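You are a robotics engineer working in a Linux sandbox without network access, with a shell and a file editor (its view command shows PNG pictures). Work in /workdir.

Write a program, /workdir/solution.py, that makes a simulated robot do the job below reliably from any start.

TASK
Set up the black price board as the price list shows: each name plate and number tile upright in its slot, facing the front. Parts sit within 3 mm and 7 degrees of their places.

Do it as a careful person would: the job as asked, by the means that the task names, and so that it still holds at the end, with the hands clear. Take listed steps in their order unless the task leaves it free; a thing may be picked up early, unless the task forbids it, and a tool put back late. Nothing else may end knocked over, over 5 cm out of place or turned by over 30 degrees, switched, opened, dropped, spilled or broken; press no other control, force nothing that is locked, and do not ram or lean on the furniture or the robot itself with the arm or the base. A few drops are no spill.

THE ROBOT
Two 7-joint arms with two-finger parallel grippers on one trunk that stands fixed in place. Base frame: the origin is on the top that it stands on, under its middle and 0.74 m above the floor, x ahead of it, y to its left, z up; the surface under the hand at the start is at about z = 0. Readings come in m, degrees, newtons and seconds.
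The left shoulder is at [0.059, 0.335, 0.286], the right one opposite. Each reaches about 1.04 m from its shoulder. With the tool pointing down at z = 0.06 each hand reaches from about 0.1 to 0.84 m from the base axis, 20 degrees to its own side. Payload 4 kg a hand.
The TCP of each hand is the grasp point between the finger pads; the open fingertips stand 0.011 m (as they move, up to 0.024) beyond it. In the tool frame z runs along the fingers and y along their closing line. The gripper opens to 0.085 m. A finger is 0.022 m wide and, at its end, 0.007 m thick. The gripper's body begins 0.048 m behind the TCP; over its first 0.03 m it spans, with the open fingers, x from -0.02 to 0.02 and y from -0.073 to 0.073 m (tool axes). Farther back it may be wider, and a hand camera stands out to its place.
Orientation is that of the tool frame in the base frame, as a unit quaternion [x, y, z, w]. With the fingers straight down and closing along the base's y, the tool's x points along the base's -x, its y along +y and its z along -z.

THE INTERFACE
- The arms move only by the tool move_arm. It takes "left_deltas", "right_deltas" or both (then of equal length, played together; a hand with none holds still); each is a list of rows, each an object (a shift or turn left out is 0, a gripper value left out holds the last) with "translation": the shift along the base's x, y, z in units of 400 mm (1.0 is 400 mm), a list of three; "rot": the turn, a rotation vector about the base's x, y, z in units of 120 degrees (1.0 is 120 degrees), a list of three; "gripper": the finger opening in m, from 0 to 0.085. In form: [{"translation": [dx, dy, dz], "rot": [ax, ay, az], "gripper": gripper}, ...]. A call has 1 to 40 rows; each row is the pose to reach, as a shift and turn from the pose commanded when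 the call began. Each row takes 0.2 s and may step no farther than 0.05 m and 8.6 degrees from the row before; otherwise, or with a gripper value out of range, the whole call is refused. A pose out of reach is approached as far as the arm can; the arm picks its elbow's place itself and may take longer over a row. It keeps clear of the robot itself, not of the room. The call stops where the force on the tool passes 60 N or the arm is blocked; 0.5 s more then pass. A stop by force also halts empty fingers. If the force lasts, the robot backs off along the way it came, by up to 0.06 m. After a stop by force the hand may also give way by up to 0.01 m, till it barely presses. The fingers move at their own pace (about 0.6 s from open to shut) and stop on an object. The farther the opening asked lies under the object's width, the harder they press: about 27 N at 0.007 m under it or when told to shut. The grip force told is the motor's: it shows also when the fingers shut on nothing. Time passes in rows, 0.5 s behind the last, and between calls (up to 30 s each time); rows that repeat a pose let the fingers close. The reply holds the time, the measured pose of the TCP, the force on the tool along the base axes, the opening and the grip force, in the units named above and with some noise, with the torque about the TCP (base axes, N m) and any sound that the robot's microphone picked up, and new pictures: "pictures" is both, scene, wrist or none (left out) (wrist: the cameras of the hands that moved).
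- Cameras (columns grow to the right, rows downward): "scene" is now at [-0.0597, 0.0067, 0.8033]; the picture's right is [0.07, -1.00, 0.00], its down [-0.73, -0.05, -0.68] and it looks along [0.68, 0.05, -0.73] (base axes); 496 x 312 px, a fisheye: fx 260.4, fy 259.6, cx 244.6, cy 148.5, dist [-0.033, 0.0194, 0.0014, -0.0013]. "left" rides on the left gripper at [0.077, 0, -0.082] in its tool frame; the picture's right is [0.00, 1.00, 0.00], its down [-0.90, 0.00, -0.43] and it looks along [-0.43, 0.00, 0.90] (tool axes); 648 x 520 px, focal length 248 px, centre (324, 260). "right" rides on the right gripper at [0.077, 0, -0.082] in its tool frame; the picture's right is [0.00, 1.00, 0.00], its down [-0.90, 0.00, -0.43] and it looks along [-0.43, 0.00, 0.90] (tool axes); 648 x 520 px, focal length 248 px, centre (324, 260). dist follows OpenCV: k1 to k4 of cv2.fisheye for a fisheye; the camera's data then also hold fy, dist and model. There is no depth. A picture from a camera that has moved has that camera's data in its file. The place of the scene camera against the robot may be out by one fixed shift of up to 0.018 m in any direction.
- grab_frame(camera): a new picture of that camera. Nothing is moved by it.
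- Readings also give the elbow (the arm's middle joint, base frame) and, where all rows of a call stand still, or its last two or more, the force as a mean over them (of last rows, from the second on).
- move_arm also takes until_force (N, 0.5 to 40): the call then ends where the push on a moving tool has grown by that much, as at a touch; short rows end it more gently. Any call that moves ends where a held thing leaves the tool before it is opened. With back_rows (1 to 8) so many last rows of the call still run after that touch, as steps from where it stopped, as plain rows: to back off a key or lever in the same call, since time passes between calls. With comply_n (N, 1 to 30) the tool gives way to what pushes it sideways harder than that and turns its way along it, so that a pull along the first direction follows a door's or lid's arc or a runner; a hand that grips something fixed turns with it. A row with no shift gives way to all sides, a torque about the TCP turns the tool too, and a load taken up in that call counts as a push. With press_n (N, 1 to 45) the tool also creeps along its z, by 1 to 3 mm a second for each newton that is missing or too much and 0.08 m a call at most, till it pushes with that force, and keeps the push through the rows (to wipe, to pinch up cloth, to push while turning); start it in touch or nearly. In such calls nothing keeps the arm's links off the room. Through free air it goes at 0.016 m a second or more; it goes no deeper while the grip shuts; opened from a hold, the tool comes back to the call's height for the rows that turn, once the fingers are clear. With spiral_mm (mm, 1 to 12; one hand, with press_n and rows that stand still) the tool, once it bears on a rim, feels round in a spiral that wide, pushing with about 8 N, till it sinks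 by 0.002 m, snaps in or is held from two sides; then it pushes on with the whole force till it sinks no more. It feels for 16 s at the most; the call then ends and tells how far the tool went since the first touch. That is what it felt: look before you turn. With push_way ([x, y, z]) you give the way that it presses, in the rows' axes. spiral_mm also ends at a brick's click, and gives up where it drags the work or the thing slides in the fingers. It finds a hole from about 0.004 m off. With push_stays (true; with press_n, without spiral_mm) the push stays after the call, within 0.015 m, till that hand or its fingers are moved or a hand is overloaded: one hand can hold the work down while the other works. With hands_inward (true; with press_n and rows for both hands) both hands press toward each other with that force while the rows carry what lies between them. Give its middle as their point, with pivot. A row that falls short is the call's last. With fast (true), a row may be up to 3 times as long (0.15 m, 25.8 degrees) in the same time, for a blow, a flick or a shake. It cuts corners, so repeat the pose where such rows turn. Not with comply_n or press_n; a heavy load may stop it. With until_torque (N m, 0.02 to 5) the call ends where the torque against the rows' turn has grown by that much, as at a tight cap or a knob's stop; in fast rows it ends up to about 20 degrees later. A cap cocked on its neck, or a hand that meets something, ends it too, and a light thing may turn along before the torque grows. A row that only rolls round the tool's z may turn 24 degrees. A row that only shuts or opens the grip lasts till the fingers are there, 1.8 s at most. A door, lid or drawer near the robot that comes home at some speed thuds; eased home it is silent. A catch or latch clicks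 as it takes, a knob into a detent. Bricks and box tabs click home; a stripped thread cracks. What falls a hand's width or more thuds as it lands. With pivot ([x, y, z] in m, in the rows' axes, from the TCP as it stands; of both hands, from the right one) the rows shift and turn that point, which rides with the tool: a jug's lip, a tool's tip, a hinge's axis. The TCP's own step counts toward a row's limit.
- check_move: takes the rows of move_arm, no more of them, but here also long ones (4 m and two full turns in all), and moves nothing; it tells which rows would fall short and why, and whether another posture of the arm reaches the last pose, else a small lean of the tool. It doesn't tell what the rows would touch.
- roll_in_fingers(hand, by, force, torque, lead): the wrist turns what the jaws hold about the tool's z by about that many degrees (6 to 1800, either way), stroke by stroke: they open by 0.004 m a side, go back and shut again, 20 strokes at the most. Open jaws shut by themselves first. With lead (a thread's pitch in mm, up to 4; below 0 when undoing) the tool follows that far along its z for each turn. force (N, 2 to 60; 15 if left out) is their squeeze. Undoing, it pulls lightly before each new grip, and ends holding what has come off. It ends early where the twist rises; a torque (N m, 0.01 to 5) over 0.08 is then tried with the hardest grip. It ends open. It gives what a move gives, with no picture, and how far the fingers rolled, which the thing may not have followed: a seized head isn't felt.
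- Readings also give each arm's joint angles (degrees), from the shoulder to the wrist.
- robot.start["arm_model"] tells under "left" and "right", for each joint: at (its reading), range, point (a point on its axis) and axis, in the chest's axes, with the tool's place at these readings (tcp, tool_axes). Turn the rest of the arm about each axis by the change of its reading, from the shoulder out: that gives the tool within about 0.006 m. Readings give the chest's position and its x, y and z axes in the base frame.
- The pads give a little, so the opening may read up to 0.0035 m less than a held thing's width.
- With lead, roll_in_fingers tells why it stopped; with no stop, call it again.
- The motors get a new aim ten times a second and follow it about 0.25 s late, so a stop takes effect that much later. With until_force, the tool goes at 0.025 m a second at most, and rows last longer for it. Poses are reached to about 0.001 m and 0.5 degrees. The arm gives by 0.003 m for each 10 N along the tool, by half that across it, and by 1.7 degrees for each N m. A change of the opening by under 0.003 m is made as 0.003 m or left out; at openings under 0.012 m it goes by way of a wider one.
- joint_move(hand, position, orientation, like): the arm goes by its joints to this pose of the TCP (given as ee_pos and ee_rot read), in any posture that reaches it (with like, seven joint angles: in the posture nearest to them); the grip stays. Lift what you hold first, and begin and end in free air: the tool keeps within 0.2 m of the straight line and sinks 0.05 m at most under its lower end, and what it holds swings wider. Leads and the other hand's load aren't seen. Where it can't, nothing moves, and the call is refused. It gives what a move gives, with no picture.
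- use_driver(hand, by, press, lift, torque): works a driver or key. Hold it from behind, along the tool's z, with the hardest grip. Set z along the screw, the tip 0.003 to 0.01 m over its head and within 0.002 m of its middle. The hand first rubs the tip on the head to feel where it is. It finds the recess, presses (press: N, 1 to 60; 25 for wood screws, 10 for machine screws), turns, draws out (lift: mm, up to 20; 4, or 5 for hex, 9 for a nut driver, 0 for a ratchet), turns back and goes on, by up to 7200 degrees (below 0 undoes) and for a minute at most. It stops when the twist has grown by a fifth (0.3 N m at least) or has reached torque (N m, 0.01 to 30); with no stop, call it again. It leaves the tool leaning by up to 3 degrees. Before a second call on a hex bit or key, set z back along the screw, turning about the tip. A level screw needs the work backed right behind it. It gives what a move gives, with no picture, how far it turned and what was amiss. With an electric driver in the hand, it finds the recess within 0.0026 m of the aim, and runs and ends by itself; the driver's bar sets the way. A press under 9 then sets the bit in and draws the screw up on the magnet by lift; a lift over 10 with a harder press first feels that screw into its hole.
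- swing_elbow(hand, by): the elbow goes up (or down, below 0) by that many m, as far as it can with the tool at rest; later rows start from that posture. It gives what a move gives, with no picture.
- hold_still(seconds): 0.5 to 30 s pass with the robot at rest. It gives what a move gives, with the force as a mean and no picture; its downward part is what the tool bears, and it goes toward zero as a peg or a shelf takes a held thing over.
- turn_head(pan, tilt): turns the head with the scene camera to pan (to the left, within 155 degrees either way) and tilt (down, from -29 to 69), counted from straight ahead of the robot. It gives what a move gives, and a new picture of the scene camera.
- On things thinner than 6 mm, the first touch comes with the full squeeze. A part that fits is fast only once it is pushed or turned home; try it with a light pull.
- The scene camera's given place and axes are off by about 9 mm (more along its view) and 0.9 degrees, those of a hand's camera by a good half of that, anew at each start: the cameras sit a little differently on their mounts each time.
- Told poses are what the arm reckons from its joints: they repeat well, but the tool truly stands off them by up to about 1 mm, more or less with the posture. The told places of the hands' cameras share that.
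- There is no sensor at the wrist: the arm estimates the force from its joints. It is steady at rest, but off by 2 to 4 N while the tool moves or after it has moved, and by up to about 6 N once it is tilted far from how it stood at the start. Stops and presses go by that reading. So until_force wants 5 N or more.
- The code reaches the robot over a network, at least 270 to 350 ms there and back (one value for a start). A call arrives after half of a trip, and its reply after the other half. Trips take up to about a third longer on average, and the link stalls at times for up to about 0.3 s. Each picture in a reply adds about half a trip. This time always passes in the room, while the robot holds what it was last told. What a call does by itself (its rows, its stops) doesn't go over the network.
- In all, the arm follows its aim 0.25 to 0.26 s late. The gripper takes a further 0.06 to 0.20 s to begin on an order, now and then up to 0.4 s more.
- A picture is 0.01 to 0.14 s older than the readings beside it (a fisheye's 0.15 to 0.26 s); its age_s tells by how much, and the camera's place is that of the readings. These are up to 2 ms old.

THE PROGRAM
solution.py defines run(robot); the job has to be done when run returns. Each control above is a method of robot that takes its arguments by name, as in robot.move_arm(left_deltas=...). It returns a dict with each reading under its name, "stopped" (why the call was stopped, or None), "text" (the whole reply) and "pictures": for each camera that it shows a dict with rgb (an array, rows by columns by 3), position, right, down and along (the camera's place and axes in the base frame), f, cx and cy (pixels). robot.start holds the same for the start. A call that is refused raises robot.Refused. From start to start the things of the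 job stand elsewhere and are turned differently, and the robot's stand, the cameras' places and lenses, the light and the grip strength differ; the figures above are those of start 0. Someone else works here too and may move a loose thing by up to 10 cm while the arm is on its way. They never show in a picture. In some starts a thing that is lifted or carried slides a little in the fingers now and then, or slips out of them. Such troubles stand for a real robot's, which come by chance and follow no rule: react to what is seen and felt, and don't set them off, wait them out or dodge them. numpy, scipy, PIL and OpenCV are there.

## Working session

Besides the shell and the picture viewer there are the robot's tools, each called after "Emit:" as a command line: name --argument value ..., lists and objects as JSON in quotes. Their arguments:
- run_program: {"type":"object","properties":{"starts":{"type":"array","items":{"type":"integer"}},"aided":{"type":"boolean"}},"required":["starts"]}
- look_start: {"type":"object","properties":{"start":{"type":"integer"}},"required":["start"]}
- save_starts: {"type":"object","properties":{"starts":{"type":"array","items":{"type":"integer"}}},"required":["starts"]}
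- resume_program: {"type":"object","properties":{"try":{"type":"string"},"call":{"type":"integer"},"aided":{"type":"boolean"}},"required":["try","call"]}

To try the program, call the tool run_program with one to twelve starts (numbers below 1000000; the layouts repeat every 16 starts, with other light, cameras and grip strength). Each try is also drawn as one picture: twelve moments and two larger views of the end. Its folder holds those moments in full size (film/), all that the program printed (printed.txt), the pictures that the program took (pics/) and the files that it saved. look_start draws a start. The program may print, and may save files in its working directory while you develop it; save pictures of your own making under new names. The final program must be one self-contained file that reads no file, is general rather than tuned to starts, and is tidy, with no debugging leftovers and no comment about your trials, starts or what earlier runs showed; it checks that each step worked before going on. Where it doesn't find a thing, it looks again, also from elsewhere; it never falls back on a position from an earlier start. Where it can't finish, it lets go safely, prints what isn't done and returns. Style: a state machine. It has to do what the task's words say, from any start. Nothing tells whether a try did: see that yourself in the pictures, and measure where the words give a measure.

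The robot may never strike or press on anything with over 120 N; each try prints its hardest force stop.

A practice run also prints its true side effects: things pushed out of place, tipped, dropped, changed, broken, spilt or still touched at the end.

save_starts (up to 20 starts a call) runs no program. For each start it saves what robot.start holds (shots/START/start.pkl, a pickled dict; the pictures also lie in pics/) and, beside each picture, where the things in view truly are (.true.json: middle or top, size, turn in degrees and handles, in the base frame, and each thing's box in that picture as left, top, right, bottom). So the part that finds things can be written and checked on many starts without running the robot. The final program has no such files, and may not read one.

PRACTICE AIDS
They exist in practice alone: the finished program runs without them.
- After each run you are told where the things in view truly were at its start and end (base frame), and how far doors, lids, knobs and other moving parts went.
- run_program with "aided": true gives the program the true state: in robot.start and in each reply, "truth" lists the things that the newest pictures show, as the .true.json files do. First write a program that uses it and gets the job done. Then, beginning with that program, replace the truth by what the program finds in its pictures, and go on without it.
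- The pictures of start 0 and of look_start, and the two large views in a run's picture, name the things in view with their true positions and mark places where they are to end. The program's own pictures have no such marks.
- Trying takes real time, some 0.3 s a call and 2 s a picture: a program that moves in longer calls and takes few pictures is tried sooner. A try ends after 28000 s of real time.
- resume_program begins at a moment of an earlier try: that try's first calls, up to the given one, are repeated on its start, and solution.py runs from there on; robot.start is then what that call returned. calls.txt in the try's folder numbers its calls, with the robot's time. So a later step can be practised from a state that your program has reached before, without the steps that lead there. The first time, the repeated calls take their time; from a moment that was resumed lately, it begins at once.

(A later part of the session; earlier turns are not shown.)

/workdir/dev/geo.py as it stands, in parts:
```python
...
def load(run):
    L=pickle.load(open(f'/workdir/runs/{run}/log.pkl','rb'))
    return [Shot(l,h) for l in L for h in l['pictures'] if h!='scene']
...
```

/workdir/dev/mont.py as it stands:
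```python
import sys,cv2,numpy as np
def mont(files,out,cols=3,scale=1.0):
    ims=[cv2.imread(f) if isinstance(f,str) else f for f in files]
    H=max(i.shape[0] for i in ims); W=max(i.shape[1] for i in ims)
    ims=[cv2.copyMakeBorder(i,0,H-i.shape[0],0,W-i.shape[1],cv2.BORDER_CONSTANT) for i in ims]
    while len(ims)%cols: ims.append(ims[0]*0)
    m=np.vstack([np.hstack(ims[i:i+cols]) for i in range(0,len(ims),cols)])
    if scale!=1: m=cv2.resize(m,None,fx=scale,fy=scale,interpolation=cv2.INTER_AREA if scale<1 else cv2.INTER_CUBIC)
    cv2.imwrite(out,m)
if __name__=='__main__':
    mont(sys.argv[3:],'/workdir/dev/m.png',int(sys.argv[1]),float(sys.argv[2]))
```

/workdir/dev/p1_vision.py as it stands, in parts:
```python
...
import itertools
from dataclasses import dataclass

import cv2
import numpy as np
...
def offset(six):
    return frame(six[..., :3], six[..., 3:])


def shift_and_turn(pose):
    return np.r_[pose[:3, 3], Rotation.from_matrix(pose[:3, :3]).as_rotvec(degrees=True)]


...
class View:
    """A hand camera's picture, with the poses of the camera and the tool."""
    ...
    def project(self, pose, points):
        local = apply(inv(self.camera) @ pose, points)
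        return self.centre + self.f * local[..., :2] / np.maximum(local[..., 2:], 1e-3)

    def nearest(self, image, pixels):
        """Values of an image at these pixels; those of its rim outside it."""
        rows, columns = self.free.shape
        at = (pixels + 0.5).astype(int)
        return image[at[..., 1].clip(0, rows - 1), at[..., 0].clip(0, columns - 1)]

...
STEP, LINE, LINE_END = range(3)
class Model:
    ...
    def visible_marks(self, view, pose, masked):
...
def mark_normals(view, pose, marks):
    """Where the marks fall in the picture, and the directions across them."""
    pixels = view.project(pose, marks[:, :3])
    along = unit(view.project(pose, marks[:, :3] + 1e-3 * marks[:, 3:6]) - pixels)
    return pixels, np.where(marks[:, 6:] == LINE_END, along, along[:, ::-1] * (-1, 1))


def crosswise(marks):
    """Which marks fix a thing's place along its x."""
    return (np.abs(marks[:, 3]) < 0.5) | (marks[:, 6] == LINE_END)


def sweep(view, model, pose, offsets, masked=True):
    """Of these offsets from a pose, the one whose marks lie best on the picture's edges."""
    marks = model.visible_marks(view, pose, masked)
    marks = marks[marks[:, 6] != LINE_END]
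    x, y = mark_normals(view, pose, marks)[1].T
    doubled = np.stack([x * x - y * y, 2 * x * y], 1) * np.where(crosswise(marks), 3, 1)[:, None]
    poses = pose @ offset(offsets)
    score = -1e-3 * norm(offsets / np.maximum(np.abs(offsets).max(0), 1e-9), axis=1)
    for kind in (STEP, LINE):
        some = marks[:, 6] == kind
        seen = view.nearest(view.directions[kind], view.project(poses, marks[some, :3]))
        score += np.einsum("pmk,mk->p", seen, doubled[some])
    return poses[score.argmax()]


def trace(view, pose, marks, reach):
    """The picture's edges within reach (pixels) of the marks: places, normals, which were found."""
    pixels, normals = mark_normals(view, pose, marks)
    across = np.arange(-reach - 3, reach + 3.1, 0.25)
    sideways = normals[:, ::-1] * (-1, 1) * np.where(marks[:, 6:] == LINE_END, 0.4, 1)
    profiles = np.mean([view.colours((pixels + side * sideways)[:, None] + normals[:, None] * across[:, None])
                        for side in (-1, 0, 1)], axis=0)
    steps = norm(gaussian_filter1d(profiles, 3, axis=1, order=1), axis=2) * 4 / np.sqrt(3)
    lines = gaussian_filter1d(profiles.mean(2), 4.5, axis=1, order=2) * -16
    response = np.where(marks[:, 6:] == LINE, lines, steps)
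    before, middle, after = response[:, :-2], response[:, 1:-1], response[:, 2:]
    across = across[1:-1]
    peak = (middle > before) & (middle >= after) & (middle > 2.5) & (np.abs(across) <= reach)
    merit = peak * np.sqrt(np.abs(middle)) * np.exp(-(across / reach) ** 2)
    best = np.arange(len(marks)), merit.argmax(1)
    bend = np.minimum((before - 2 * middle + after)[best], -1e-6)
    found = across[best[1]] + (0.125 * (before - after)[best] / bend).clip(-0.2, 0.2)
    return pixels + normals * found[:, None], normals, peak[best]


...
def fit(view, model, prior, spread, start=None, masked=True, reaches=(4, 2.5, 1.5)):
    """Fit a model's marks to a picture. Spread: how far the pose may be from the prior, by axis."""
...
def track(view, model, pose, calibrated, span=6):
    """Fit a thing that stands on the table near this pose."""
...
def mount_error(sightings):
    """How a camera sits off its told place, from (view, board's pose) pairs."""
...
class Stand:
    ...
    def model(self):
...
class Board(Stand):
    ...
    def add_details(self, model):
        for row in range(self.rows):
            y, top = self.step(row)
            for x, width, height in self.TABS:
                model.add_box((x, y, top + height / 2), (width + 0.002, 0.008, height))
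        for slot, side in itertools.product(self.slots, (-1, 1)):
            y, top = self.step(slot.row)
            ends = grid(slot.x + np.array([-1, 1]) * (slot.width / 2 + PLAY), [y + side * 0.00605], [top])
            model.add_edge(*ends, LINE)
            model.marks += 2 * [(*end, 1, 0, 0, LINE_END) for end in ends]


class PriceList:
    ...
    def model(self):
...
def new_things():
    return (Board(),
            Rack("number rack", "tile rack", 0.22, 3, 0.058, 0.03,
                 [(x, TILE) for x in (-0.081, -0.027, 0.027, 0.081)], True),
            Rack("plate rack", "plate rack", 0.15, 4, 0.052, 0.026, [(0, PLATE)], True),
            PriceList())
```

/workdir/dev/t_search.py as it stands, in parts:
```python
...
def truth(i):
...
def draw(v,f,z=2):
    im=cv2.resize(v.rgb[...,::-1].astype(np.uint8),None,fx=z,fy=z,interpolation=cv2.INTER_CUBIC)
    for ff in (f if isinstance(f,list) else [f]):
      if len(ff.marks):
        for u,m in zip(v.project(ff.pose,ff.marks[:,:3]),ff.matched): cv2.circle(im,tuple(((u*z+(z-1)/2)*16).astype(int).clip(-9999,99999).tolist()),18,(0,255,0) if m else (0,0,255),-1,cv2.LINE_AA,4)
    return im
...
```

View /workdir/dev/m.png

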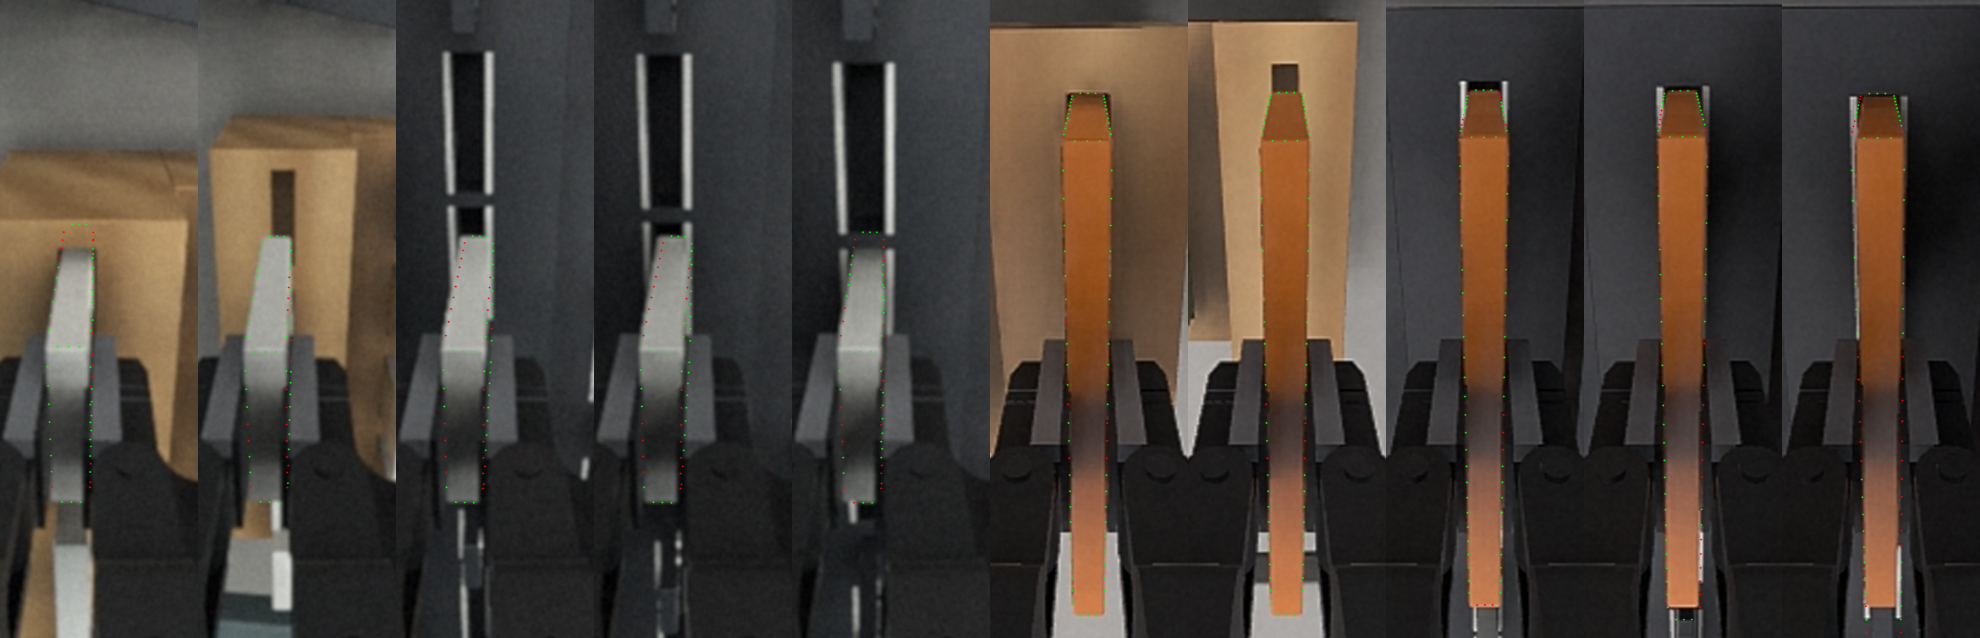

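```bash
cd /workdir/dev && cat > t31.py <<'E'
from t_search import *
np.set_printoptions(precision=2,suppress=True,linewidth=200)
L=pickle.load(open('/workdir/runs/004_start0/log.pkl','rb')); T=truth(0)
P=[(h,l['pictures'][h],l) for l in L for h in l['pictures']]
board,nr,pr,lst=new_things()
def mm(p): s=shift_and_turn(p); return np.r_[s[:3]*1000,s[3:]]
S=[]
for i in (30,32,33,34,35,36,37,38):
    v=View(P[i][1],np.eye(4)); f=track(v,board.model(),T['price board'],False); S.append((v,f.pose)); print(round(f.quality,2),end=' ')
E=mount_error(S); print(mm(E))
v=View(P[31][1],E); f=track(v,board.model(),T['price board'],True); print(f.quality,mm(inv(T['price board'])@f.pose))
g=fit(v,board.model(),T['price board'],(.02,.02,.0015,.2,.2,5)); print(g.quality,mm(inv(T['price board'])@g.pose))
mont([draw(v,f,2),draw(v,g,2)],'m.png',2,.75)
s=pickle.load(open('/workdir/shots/0/start.pkl','rb'))
for h in('left','right'):
  print(h,{k:v for k,v in s['arm_model'][h].items() if k!='joints'})
  for j in s['arm_model'][h]['joints']: print('  ',j)
print(s.keys())
E
python3 t31.py
```

```text
0.93 0.9 0.94 0.93 0.93 0.95 0.98 0.96 [-0.51  0.63 -1.56 -0.24 -0.12 -0.  ]
0.9072847682119205 [ 0.27 -1.66  0.49 -0.18 -0.04  0.14]
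0.9072847682119205 [ 0.27 -1.66  0.49 -0.18 -0.04  0.14]
left {'at': [-14.68, 7.86, -34.82, 95.72, 4.66, 77.82, 159.09], 'range': [[-175.0, 175.0], [-126.0, 126.0], [-175.0, 175.0], [2.0, 145.0], [-175.0, 175.0], [-117.0, 117.0], [-175.0, 175.0]], 'point': [[0.06, 0.33, -0.1283], [0.0586, 0.3352, 0.0], [0.0849, 0.3487, 0.2084], [0.1105, 0.35, 0.4173], [0.2988, 0.2715, 0.3739], [0.3955, 0.2344, 0.3516], [0.3956, 0.2344, 0.1842]], 'axis': [[0.0, 0.0, -1.0], [-0.2534, 0.9674, 0.0], [0.1323, 0.0347, 0.9906], [0.3392, 0.9375, -0.0781], [0.9135, -0.3481, -0.2106], [0.3563, 0.9344, 0.0012], [0.0009, 0.001, -1.0]], 'slides': [False, False, False, False, False, False, False], 'tcp': [0.3957, 0.2346, 0.0421], 'tool_axes': [[-1.0, -0.0007, -0.0009], [-0.0007, 1.0, 0.001], [0.0009, 0.001, -1.0]]}Traceback (most recent call last):
  File "/workdir/dev/t31.py", line 17, in <module>
    for j in s['arm_model'][h]['joints']: print('  ',j)
             ~~~~~~~~~~~~~~~~~^^^^^^^^^^
KeyError: 'joints'
```

View /workdir/dev/m.png

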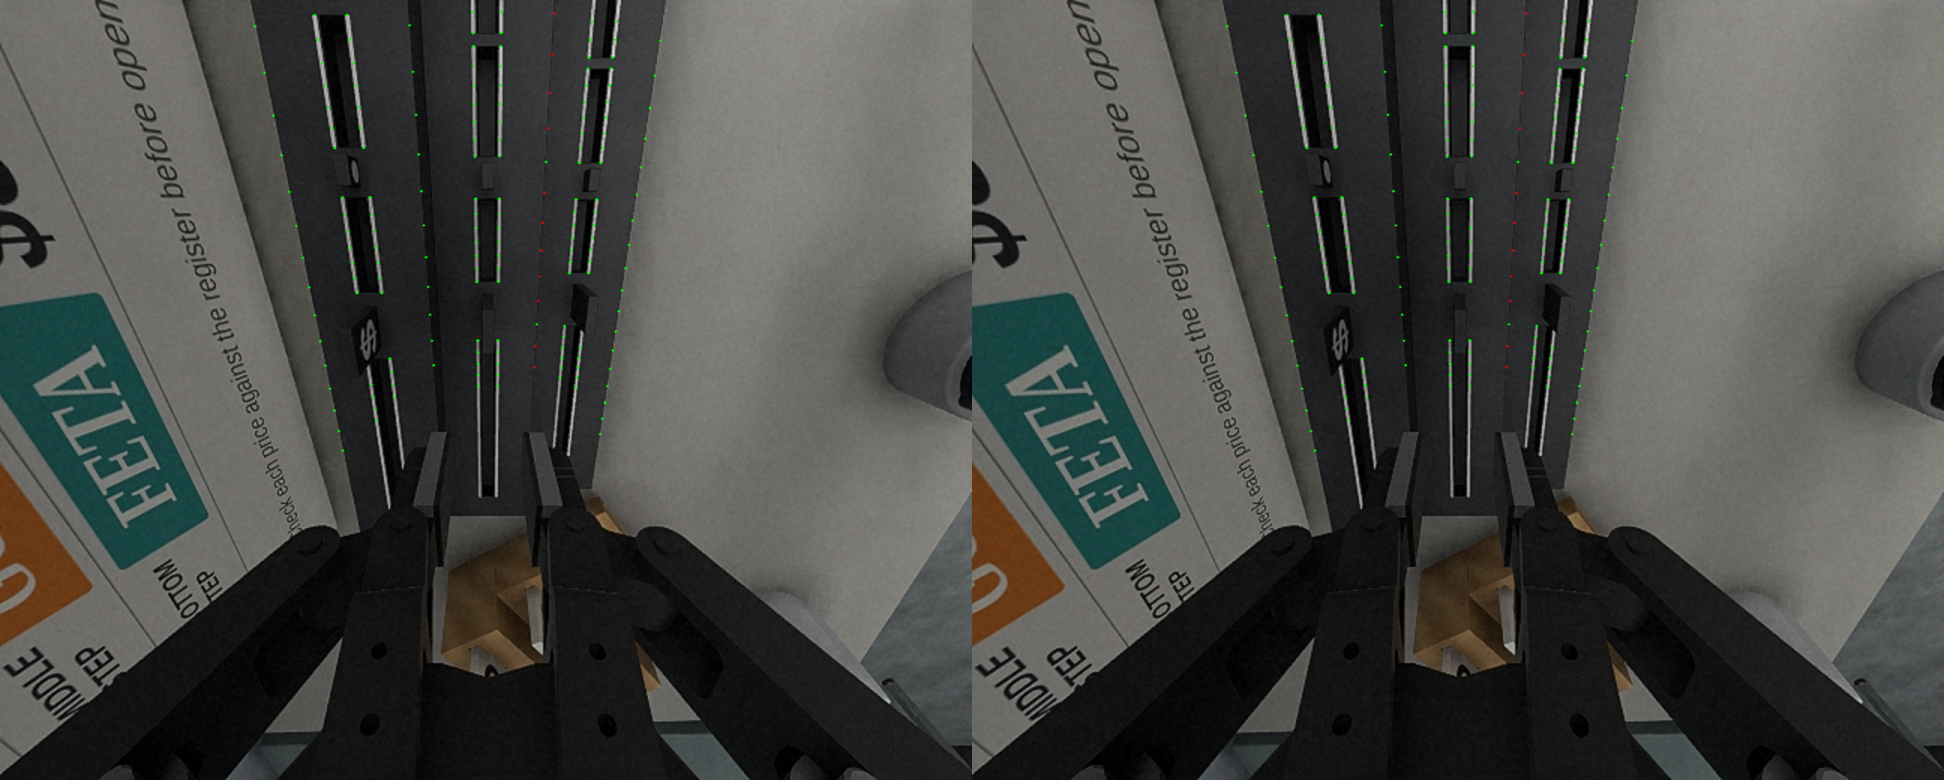

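```bash
cd /workdir/dev && python3 - <<'E'
import re
s=open('p1_vision.py').read()
old=s[s.index('def sweep('):s.index('def trace(')]
new='''def sweep(view, model, pose, offsets, masked=True):
    """Of these offsets from a pose, the one whose marks lie best on the picture's edges."""
    marks = model.visible_marks(view, pose, masked)
    x, y = mark_normals(view, pose, marks)[1].T
    doubled = np.stack([x * x - y * y, 2 * x * y], 1) * np.where(crosswise(marks), 3, 1)[:, None]
    poses = pose @ offset(offsets)

    def agreement(kind, image, beyond=0.0):
        some = marks[:, 6] == kind
        pixels = view.project(poses, marks[some, :3] + beyond * marks[some, 3:6])
        return np.einsum("pmk,mk->p", view.nearest(view.directions[image], pixels), doubled[some])

    score = (agreement(STEP, STEP) + agreement(LINE, LINE)
             + (agreement(LINE_END, LINE, 0.002) - agreement(LINE_END, LINE, -0.002)) / 6
             - 1e-3 * norm(offsets / np.maximum(np.abs(offsets).max(0), 1e-9), axis=1))
    return poses[score.argmax()]


'''
s=s.replace(old,new)
s=s.replace("model.marks += 2 * [(*end, 1, 0, 0, LINE_END) for end in ends]","model.marks += 2 * [(*end, outward, 0, 0, LINE_END) for end, outward in zip(ends, (-1, 1))]")
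s=s.replace("from dataclasses import dataclass\n","from dataclasses import dataclass\nfrom enum import Enum, auto\n")
open('p1_vision.py','w').write(s)
E
python3 t_cal.py | head -40; python3 t_search.py
```

```text
mount [-0.    0.04 -0.   -0.02  0.   -0.  ]
left [-0.75  3.23 -9.74 -0.68  0.24 -0.21]
   sub [-0.98  3.09 -9.72 -0.71  0.3  -0.31]
   sub [-0.64  3.36 -9.79 -0.65  0.22 -0.19]
   sub [-0.64  3.39 -9.71 -0.65  0.23 -0.24]
   sub [-0.66  3.24 -9.74 -0.67  0.22 -0.21]
   0.95 [ 0.46 -0.47  0.01 -0.18 -0.06  0.02]
   0.98 [ 0.45 -0.17 -0.35  0.03 -0.02  0.01]
   0.94 [ 0.49 -0.47  0.18 -0.12 -0.09  0.02]
   0.92 [ 0.58 -0.54 -0.07 -0.23 -0.04  0.03]
   0.92 [ 0.2  -0.39  0.01 -0.22  0.05  0.04]
   0.94 [ 0.43 -0.11 -0.38 -0.1  -0.03  0.02]
   0.94 [ 0.64 -0.57 -0.22 -0.18 -0.1   0.04]
   0.94 [ 0.54 -0.58 -0.3  -0.19 -0.02  0.04]
   0.92 [ 0.72 -0.41 -0.24 -0.15 -0.01  0.03]
   0.93 [ 0.44 -0.53 -0.05 -0.17 -0.02  0.02]
   0.92 [ 0.31 -0.5  -0.32 -0.2   0.08  0.01]
   0.91 [ 0.43 -0.54 -0.01 -0.14 -0.03  0.02]
   0.94 [ 0.39 -0.45 -0.14 -0.16 -0.02  0.05]
right [-0.52  0.57 -1.57 -0.25 -0.12 -0.01]
   sub [-0.42  0.54 -1.26 -0.21 -0.15  0.02]
   sub [-0.55  0.39 -1.47 -0.28 -0.13  0.02]
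   sub [-0.6   0.44 -1.18 -0.24 -0.1   0.02]
   sub [-0.7   0.47 -1.57 -0.26 -0.13  0.03]
   0.93 [ 0.25 -1.63  0.43 -0.18  0.01  0.13]
   0.91 [ 0.27 -1.64  0.48 -0.18 -0.03  0.14]
   0.9 [-0.04 -1.42  0.46 -0.22  0.02  0.13]
   0.93 [ 0.08 -1.6   0.37 -0.19  0.04  0.13]
   0.93 [ 0.46 -1.56  0.39 -0.16 -0.    0.11]
   0.93 [ 0.51 -1.35  0.53 -0.14  0.01  0.13]
   0.95 [ 0.1  -1.62  0.42 -0.17  0.03  0.1 ]
   0.98 [ 0.46 -1.76  0.32 -0.18  0.06  0.14]
   0.96 [-0.07 -1.21  0.12  0.02  0.07  0.12]
0.9
0.8862275449101796 [ 0.19 -0.54 -0.19 -0.08  0.11  0.21]
0.8787878787878788 [ 0.31 -0.63 -0.35  0.    0.07  0.25]
[[ 0.63 -0.02 -0.02  0.15  0.57  0.31  0.97  0.93  0.84  0.    0.78  0.71]
 [ 0.34  0.29  0.35  0.31  0.92  0.37  0.54  0.51  0.41  0.31  0.65  0.6 ]
 [ 0.86 -0.21 -0.22  0.22  0.49  0.41  0.72  0.68  0.8   0.1   0.81  0.84]
 [ 0.71 -0.08 -0.12  0.33  0.65  0.35  0.74  0.69  0.76  0.13  0.96  0.78]
 0  0.97/342   6,  -0  0.94/269   4,  -0  0.22/158 386, -64  0.63/104   6,  -0 |3s| 0.98/408   4,   0  0.84/174   4,   0  0.95/230   4,  -0  0.33/175 326,-176 |3s|
 1  0.19/152  61,  -0  0.21/208 322,-177  0.29/ 94 441, 143  0.89/141   3,   0 |3s| 0.95/407   3,   0  0.95/164   1,   0  0.95/227   5,   0  0.32/140 376, 179 |3s|
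 2  0.96/280   6,   0  0.93/290   4,   1  0.30/129 473, 102  0.90/102 nan, nan |3s| 0.97/407   6,  -0  0.91/202   5,   0  0.96/240   7,   0  0.33/ 65 nan, nan |3s|
 3  0.38/218   7,   0  0.94/268   1,   0  0.23/190 422, -44  0.90/146   2,   1 |3s| 0.30/293  52,   0  0.21/291 317, -52  0.24/168 546,  22  0.70/160   2,   0 |3s|
 4  0.94/341  11,  -0  0.95/228  10,   0  0.32/162 489, 136  0.88/166  13,  -1 |3s| 0.98/401   7,   0  0.32/241 687,  37  0.94/171   7,   0  0.15/145 405,-150 |3s|
 5  0.09/215 160,  83  0.88/263   4,   0  0.27/181 708,-177  none              |2s| 0.94/391   6,  -1  0.23/228 165, 130  0.87/ 81   6,  -1  0.24/ 90 143, 174 |2s|
 6  0.22/249 582, -93  0.25/288 294, 164  0.25/193 541, 104  0.94/187   6,  -0 |3s| 0.97/400   4,   0  0.13/248 751,  53  0.30/121 682, 159  0.81/168   3,   0 |3s|
 7  0.95/204   3,   0  0.96/292   2,  -0  0.33/165 477,  90  0.93/153 nan, nan |3s| 0.95/409  13,   0  0.96/212  14,   0  0.95/197  12,   0  0.38/177 nan, nan |3s|
 8  0.97/332   1,   1  0.26/289 577,   8  0.38/196 497, 129  0.94/184   3,  -0 |3s| 0.26/185  35,   0  0.24/277 567,-174  0.20/159 589,-143  0.91/115   5,  -1 |2s|
 9  0.55/194  14,   0  0.95/280   3,   0  0.26/120 454, 118  0.85/119   5,  -1 |3s| 0.84/152   4,   0  0.18/176 385,-154  0.90/166   3,  -0  0.76/160   5,  -0 |2s|
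10  0.92/248   4,  -0  0.22/283 483,  42  0.29/143 380, 144  0.92/151   8,  -1 |3s| 0.94/407   2,   1  0.06/255 724,  82  0.87/172   2,   0  0.36/149  87,  -4 |3s|
11  0.83/181   7,   0  0.95/271   5,  -0  0.39/ 42  85,  95  0.25/ 89  46,   4 |2s| 0.95/225  15,  -0  0.28/245 320,  13  0.94/242  12,  -1  0.92/159  16,  -1 |3s|
12  0.18/215 623, -90  0.26/252 443,-139  0.24/167 603,-135  0.93/124   5,  -0 |3s| 0.88/173   6,  -0  0.26/277 391,  30  0.28/ 87 752,-157  0.88/108   6,   0 |2s|
13  0.96/347  13,   1  0.96/289  11,   1  0.36/142 416, 137  0.91/131  12,   0 |3s| 0.92/343   7,   0  0.16/288 718, 180  0.96/239   7,  -0  0.83/153   5,   0 |3s|
14  0.95/197   7,  -1  0.93/188   4,  -1  0.31/114 443, 134  0.92/160  10,  -1 |3s| 0.93/406   2,   0  0.28/230 385, 110  0.96/240   3,   1  0.38/174  93,   0 |3s|
15  0.95/397   9,  -0  0.91/182   8,  -0  0.30/146 513,-170  0.92/109  11,  -1 |3s| 0.96/391   5,   0  0.16/242 795,  86  0.33/138 631,-127  0.81/174   2,   0 |3s|
```

```bash
cd /workdir/dev && python3 - <<'E'
import pickle
L=pickle.load(open('/workdir/runs/005_start10/log.pkl','rb'))
l=L[8]
for k,v in l.items():
    if k not in('pictures','truth'): print(k,':',str(v)[:600])
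print(l['truth'][:3]); print({k:(v if k!='rgb' else None) for k,v in l['pictures']['left'].items()})
s=pickle.load(open('/workdir/shots/0/start.pkl','rb')); print(s.keys()); print(s['arm_model']['right'])
E
cat ../runs/005_start10/printed.txt | cut -c1-200 | head -40; head -20 ../runs/005_start10/calls.txt; cat ../runs/005_start10/pics/012_left.json
```

```text
stopped : stopped in row 6 (left hand): the force on the tool changed by as much as was asked; the commanded pose now lies on the row's line, as far along as the tool got
text : time_s: 24.7
left_ee_pos: [0.2957, -0.2428, 0.1012]
left_ee_rot: [-0.682, 0.731, 0.0, 0.0]
left_contact_force: [1.6, -1.1, 0.9]
left_torque: [-0.02, -0.13, 0.16]
left_width: 0.008
left_gripper_force: 33.6
left_joint angles: [55.6, 55.7, -27.9, 61.5, 24.7, 68.1, 12.0]
left_elbow: [0.2612, 0.048, 0.525]
right_ee_pos: [0.3797, -0.3305, 0.4195]
right_ee_rot: [0.085, 0.996, 0.001, 0.0]
right_contact_force: [-0.1, -0.6, -1.4]
right_torque: [-0.01, -0.1, 0.01]
right_width: 0.0241
right_gripper_force: 0.1
right_joint angles: [110.3, -30.2, 68.7, 86.6, 28.8, 103.5, 132.9]
right_elbow: [0.1409, -0.52, 0
time_s : 24.7
left_ee_pos : [0.2957, -0.2428, 0.1012]
left_ee_rot : [-0.682, 0.731, 0.0, 0.0]
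left_contact_force : [1.6, -1.1, 0.9]
left_torque : [-0.02, -0.13, 0.16]
left_width : 0.008
left_gripper_force : 33.6
left_joint angles : [55.6, 55.7, -27.9, 61.5, 24.7, 68.1, 12.0]
left_elbow : [0.2612, 0.048, 0.525]
right_ee_pos : [0.3797, -0.3305, 0.4195]
right_ee_rot : [0.085, 0.996, 0.001, 0.0]
right_contact_force : [-0.1, -0.6, -1.4]
right_torque : [-0.01, -0.1, 0.01]
right_width : 0.0241
right_gripper_force : 0.1
right_joint angles : [110.3, -30.2, 68.7, 86.6, 28.8, 103.5, 132.9]
right_elbow : [0.1409, -0.52, 0.652]
left joints allow a turn about the tool's z of : [180.0, -220.0]
chest position : [-0.0002, 0.0001, 0.2859]
chest axes : [[1.0, 0.0, 0.0], [0.0, 1.0, 0.0], [0.0, 0.0, 1.0]]
head pan, tilt : [-5.4, 63.5]
stopped in row 6 (left hand) : the force on the tool changed by as much as was asked; the commanded pose now lies on the row's line, as far along as the tool got
[{'name': 'price board', 'centre': [0.3, -0.165, 0.062], 'size': [0.356, 0.174, 0.124], 'yaw': -94.0, 'tilt': 0, 'foot_top_z': [0.0, 0.124]}, {'name': 'number zero tile', 'centre': [0.138, 0.24, 0.04], 'size': [0.04, 0.008, 0.06], 'yaw': -83.0, 'tilt': 0, 'foot_top_z': [0.01, 0.07]}, {'name': 'number two tile', 'centre': [0.159, 0.08, 0.04], 'size': [0.04, 0.008, 0.06], 'yaw': -83.0, 'tilt': 0, 'foot_top_z': [0.01, 0.07]}]
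{'position': array([ 0.2896, -0.3195,  0.1823]), 'right': array([-9.975e-01,  6.990e-02, -2.000e-04]), 'down': array([0.0631, 0.9001, 0.4311]), 'along': array([ 0.0303,  0.43  , -0.9023]), 'f': 248.0, 'cx': 324.0, 'cy': 260.0, 'age_s': 0.108, 'rgb': None}
dict_keys(['stopped', 'text', 'time_s', 'left_ee_pos', 'left_ee_rot', 'left_contact_force', 'left_torque', 'left_width', 'left_gripper_force', 'left_joint angles', 'left_elbow', 'right_ee_pos', 'right_ee_rot', 'right_contact_force', 'right_torque', 'right_width', 'right_gripper_force', 'right_joint angles', 'right_elbow', 'chest position', 'chest axes', 'head pan, tilt', 'pictures', 'arm_model'])
{'at': [24.51, 11.73, -17.51, 85.32, 3.56, 83.43, 137.95], 'range': [[-175.0, 175.0], [-126.0, 126.0], [-175.0, 175.0], [2.0, 145.0], [-175.0, 175.0], [-117.0, 117.0], [-175.0, 175.0]], 'point': [[0.06, -0.33, -0.1283], [0.0622, -0.3349, 0.0], [0.1038, -0.3229, 0.206], [0.1385, -0.3004, 0.4124], [0.2879, -0.1569, 0.3891], [0.3659, -0.0862, 0.3771], [0.366, -0.086, 0.2097]], 'axis': [[0.0, 0.0, 1.0], [-0.4149, 0.9099, 0.0], [-0.185, -0.0844, -0.9791], [-0.6638, 0.7454, 0.0612], [-0.7373, -0.6659, 0.1134], [-0.6703, 0.7421, -0.0004], [-0.001, -0.0003, 1.0]], 'slides': [False, False, False, False, False, False, False], 'tcp': [0.3661, -0.086, 0.0676], 'tool_axes': [[-1.0, -0.0007, -0.001], [-0.0007, 1.0, 0.0003], [0.001, 0.0003, -1.0]]}
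right [ 0.38 -0.33  0.42] err [-0.3 -0.3 -0.4] [ 0.11 -0.01  0.24] F [-0.2, -0.5, -1.5] w 0.0241 0.1 [110.3, -30.2, 68.6, 86.6, 28.8, 103.5, 132.8] t 1.7
left [0.38 0.33 0.42] err [-0.1 -0.3  0.4] [ 0.02 -0.23 -0.13] F [-0.4, -2.3, -0.5] w 0.0234 0.0 [-20.5, 1.4, -20.9, 84.5, 0.5, 94.1, 169.9] t 4.4
left [0.274 0.094 0.282] err [-0.6  0.4 -0.5] [ 0.24  0.1  -0.03] F [0.5, -1.0, 0.2] w 0.0234 0.1 [15.8, 5.4, -34.5, 106.9, 3.3, 68.9, 31.6] t 7.8
left [0.274 0.094 0.172] err [-1.1 -0.3 -0. ] [ 0.08  0.09 -0.19] F [0.5, -1.1, -0.6] w 0.0234 0.1 [20.2, 15.3, -33.2, 120.1, 11.2, 47.7, 23.2] t 9.6
left [0.274 0.094 0.132] err [ 0.   0.  -0.3] [-0.01  0.16 -0.35] F [0.0, -1.1, 0.7] w 0.0234 0.1 [23.2, 20.3, -30.6, 123.7, 15.9, 39.8, 18.7] t 11.7
left [0.274 0.094 0.132] err [-0.1  0.1 -0.4] [-0.01  0.16 -0.19] F [0.2, -1.2, 0.9] w 0.008 33.5 [23.2, 20.3, -30.6, 123.7, 15.9, 39.8, 18.7] t 13.7
left [0.274 0.094 0.212] err [0.2 0.1 0.3] [-0.01  0.16 -0.19] F [-0.6, -0.7, -0.4] w 0.008 34.5 [17.9, 11.0, -34.4, 115.7, 7.5, 55.5, 27.3] t 16.2
left [ 0.2946 -0.2428  0.216 ] err [-0.3  0.  -0.1] [ 0.09  0.24 -0.21] F [0.0, -1.2, -0.8] w 0.008 34.1 [56.4, 50.4, -30.2, 50.4, 22.7, 84.0, 14.9] t 19.1
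left [ 0.2946 -0.2428  0.136 ] err [ 0.1 -0.1  0. ] [ 0.17  0.16 -0.13] F [-0.3, -1.6, -0.1] w 0.008 33.4 [55.6, 53.8, -28.9, 58.8, 23.9, 72.8, 13.0] t 20.6
left [ 0.2946 -0.2428  0.12  ] err [0.  0.3 0. ] [ 0.17  0.16 -0.13] F [0.7, 0.1, 0.3] w 0.008 33.7 [55.5, 54.6, -28.5, 60.2, 24.2, 70.6, 12.6] t 22.2
STOP stopped in row 6 (left hand): the force on the tool changed by as much as was asked; the commanded pose now lies on the row's line, as far along as the tool got
left [ 0.2946 -0.2428  0.098 ] err [1.1 0.  3.2] [0.   0.   0.03] F [1.6, -1.1, 0.9] w 0.008 33.6 [55.6, 55.7, -27.9, 61.5, 24.7, 68.1, 12.0] t 24.7
time_s: 24.7
left_ee_pos: [0.2957, -0.2428, 0.1012]
left_ee_rot: [-0.682, 0.731, 0.0, 0.0]
left_contact_force: [1.6, -1.1, 0.9]
left_torque: [-0.02, -0.13, 0.16]
left_width: 0.008
left_gripper_force: 33.6
left_joint angles: [55.6, 55.7, -27.9, 61.5, 24.7, 68.1, 12.0]
left_elbow: [0.2612, 0.048, 0.52
left [ 0.2957 -0.2428  0.1012] err [-1.1  0.  -0.1] [-0.08 -0.08  0.03] F [0.3, -0.5, 0.3] w 0.0241 0.0 [55.7, 55.6, -27.9, 61.7, 24.7, 68.0, 11.9] t 26.9
left [ 0.2946 -0.2428  0.166 ] err [-1.3 -0.1 -0.2] [-0.08 -0.08  0.03] F [0.8, -1.3, -1.0] w 0.0241 0.2 [56.1, 51.9, -28.7, 56.8, 23.0, 76.1, 13.4] t 28.4
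left [0.38 0.33 0.35] err [-1.4  0.4  0. ] [-0.08 -0.08  0.11] F [0.0, -1.0, 0.1] w 0.0241 0.0 [-16.8, 1.5, -16.8, 97.2, 0.3, 81.3, 93.9] t 32.7
right [ 0.33  -0.445  0.3  ] err [ 0.  -0.4 -0.4] [ 0.16 -0.   -0.21] F [0.6, 0.1, -0.1] w 0.0241 0.1 [73.2, -22.4, 74.2, 110.3, 22.0, 77.1, 83.5] t 35.7
right [ 0.33  -0.445  0.19 ] err [-1.2  0.3  0. ] [0.   0.   0.03] F [0.5, -0.2, -0.4] w 0.0241 0.2 [89.5, -25.0, 95.5, 124.8, 30.3, 56.6, 77.7] t 37.5
right [ 0.33  -0.445  0.15 ] err [-0.4 -0.5 -0.5] [0.   0.   0.03] F [0.3, 0.3, -1.0] w 0.0241 0.0 [97.6, -28.5, 104.6, 128.8, 37.1, 49.9, 72.0] t 39.6
right [ 0.33  -0.445  0.15 ] err [-0.3 -0.6 -0.3] [0.   0.   0.03] F [0.3, 0.4, -0.8] w 0.008 33.4 [97.6, -28.4, 104.6, 128.8, 37.1, 49.9, 72.0] t 42.0
right [ 0.33  -0.445  0.23 ] err [-0.3 -0.7 -0.7] [0.   0.   0.03] F [0.9, 0.3, -0.9] w 0.008 33.8 [82.3, -23.0, 87.0, 120.0, 25.8, 63.7, 81.5] t 44.5
right [ 0.3068 -0.0672  0.216 ] err [-0.4  0.2 -0.5] [-0.01 -0.16  0.11] F [0.0, -0.8, -2.0] w 0.008 34.0 [97.9, 22.1, 68.4, 111.2, -23.2, 62.2, 66.2] t 47.5
right [ 0.3068 -0.0672  0.136 ] err [-0.3 -0.5 -0.4] [-0.01 -0.16  0.11] F [1.1, 0.2, -1.4] w 0.008 33.8 [89.7, 29.9, 59.9, 118.8, -33.9, 50.3, 75.8] t 49.1
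right [ 0.3068 -0.0672  0.12  ] err [-1.  -0.9 -0.7] [-0.09 -0.24  0.11] F [0.3, -1.0, -0.3] w 0.008 33.4 [87.7, 31.5, 57.5, 120.0, -36.2, 47.8, 77.7] t 50.6
STOP stopped in row 6 (right hand): the force on the tool changed by as much as was asked; the commanded pose now lies on the row's line, as far along as the tool got
right [ 0.3068 -0.0672  0.098 ] err [-0.  -0.6  6. ] [-0.09 -0.24  0.11] F [1.7, -0.2, -0.9] w 0.008 33.9 [85.7, 33.0, 54.9, 120.9, -38.3, 45.5, 79.4] t 52.8
time_s: 52.8
left_ee_pos: [0.3786, 0.3298, 0.3498]
left_ee_rot: [-0.682, 0.731, -0.001, 0.0]
left_contact_force: [-0.3, -0.8, 0.1]
left_torque: [0.13, -0.07, 0.09]
left_width: 0.0241
1 1.7 s move_arm
2 4.4 s move_arm
3 7.8 s move_arm
4 9.6 s move_arm
5 11.7 s move_arm
6 13.7 s move_arm
7 16.2 s move_arm
8 19.1 s move_arm
9 20.6 s move_arm
10 22.2 s move_arm
11 24.7 s move_arm
12 26.9 s move_arm
13 28.4 s move_arm
14 32.7 s move_arm
15 35.7 s move_arm
16 37.5 s move_arm
17 39.6 s move_arm
18 42.0 s move_arm
19 44.5 s move_arm
20 47.5 s move_arm
{"position": [0.2885, -0.3194, 0.2169], "right": [-0.9974, 0.0723, 0.0037], "down": [0.0668, 0.899, 0.433], "along": [0.0279, 0.4321, -0.9014], "f": 248.0, "cx": 324.0, "cy": 260.0, "age_s": 0.119}
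```

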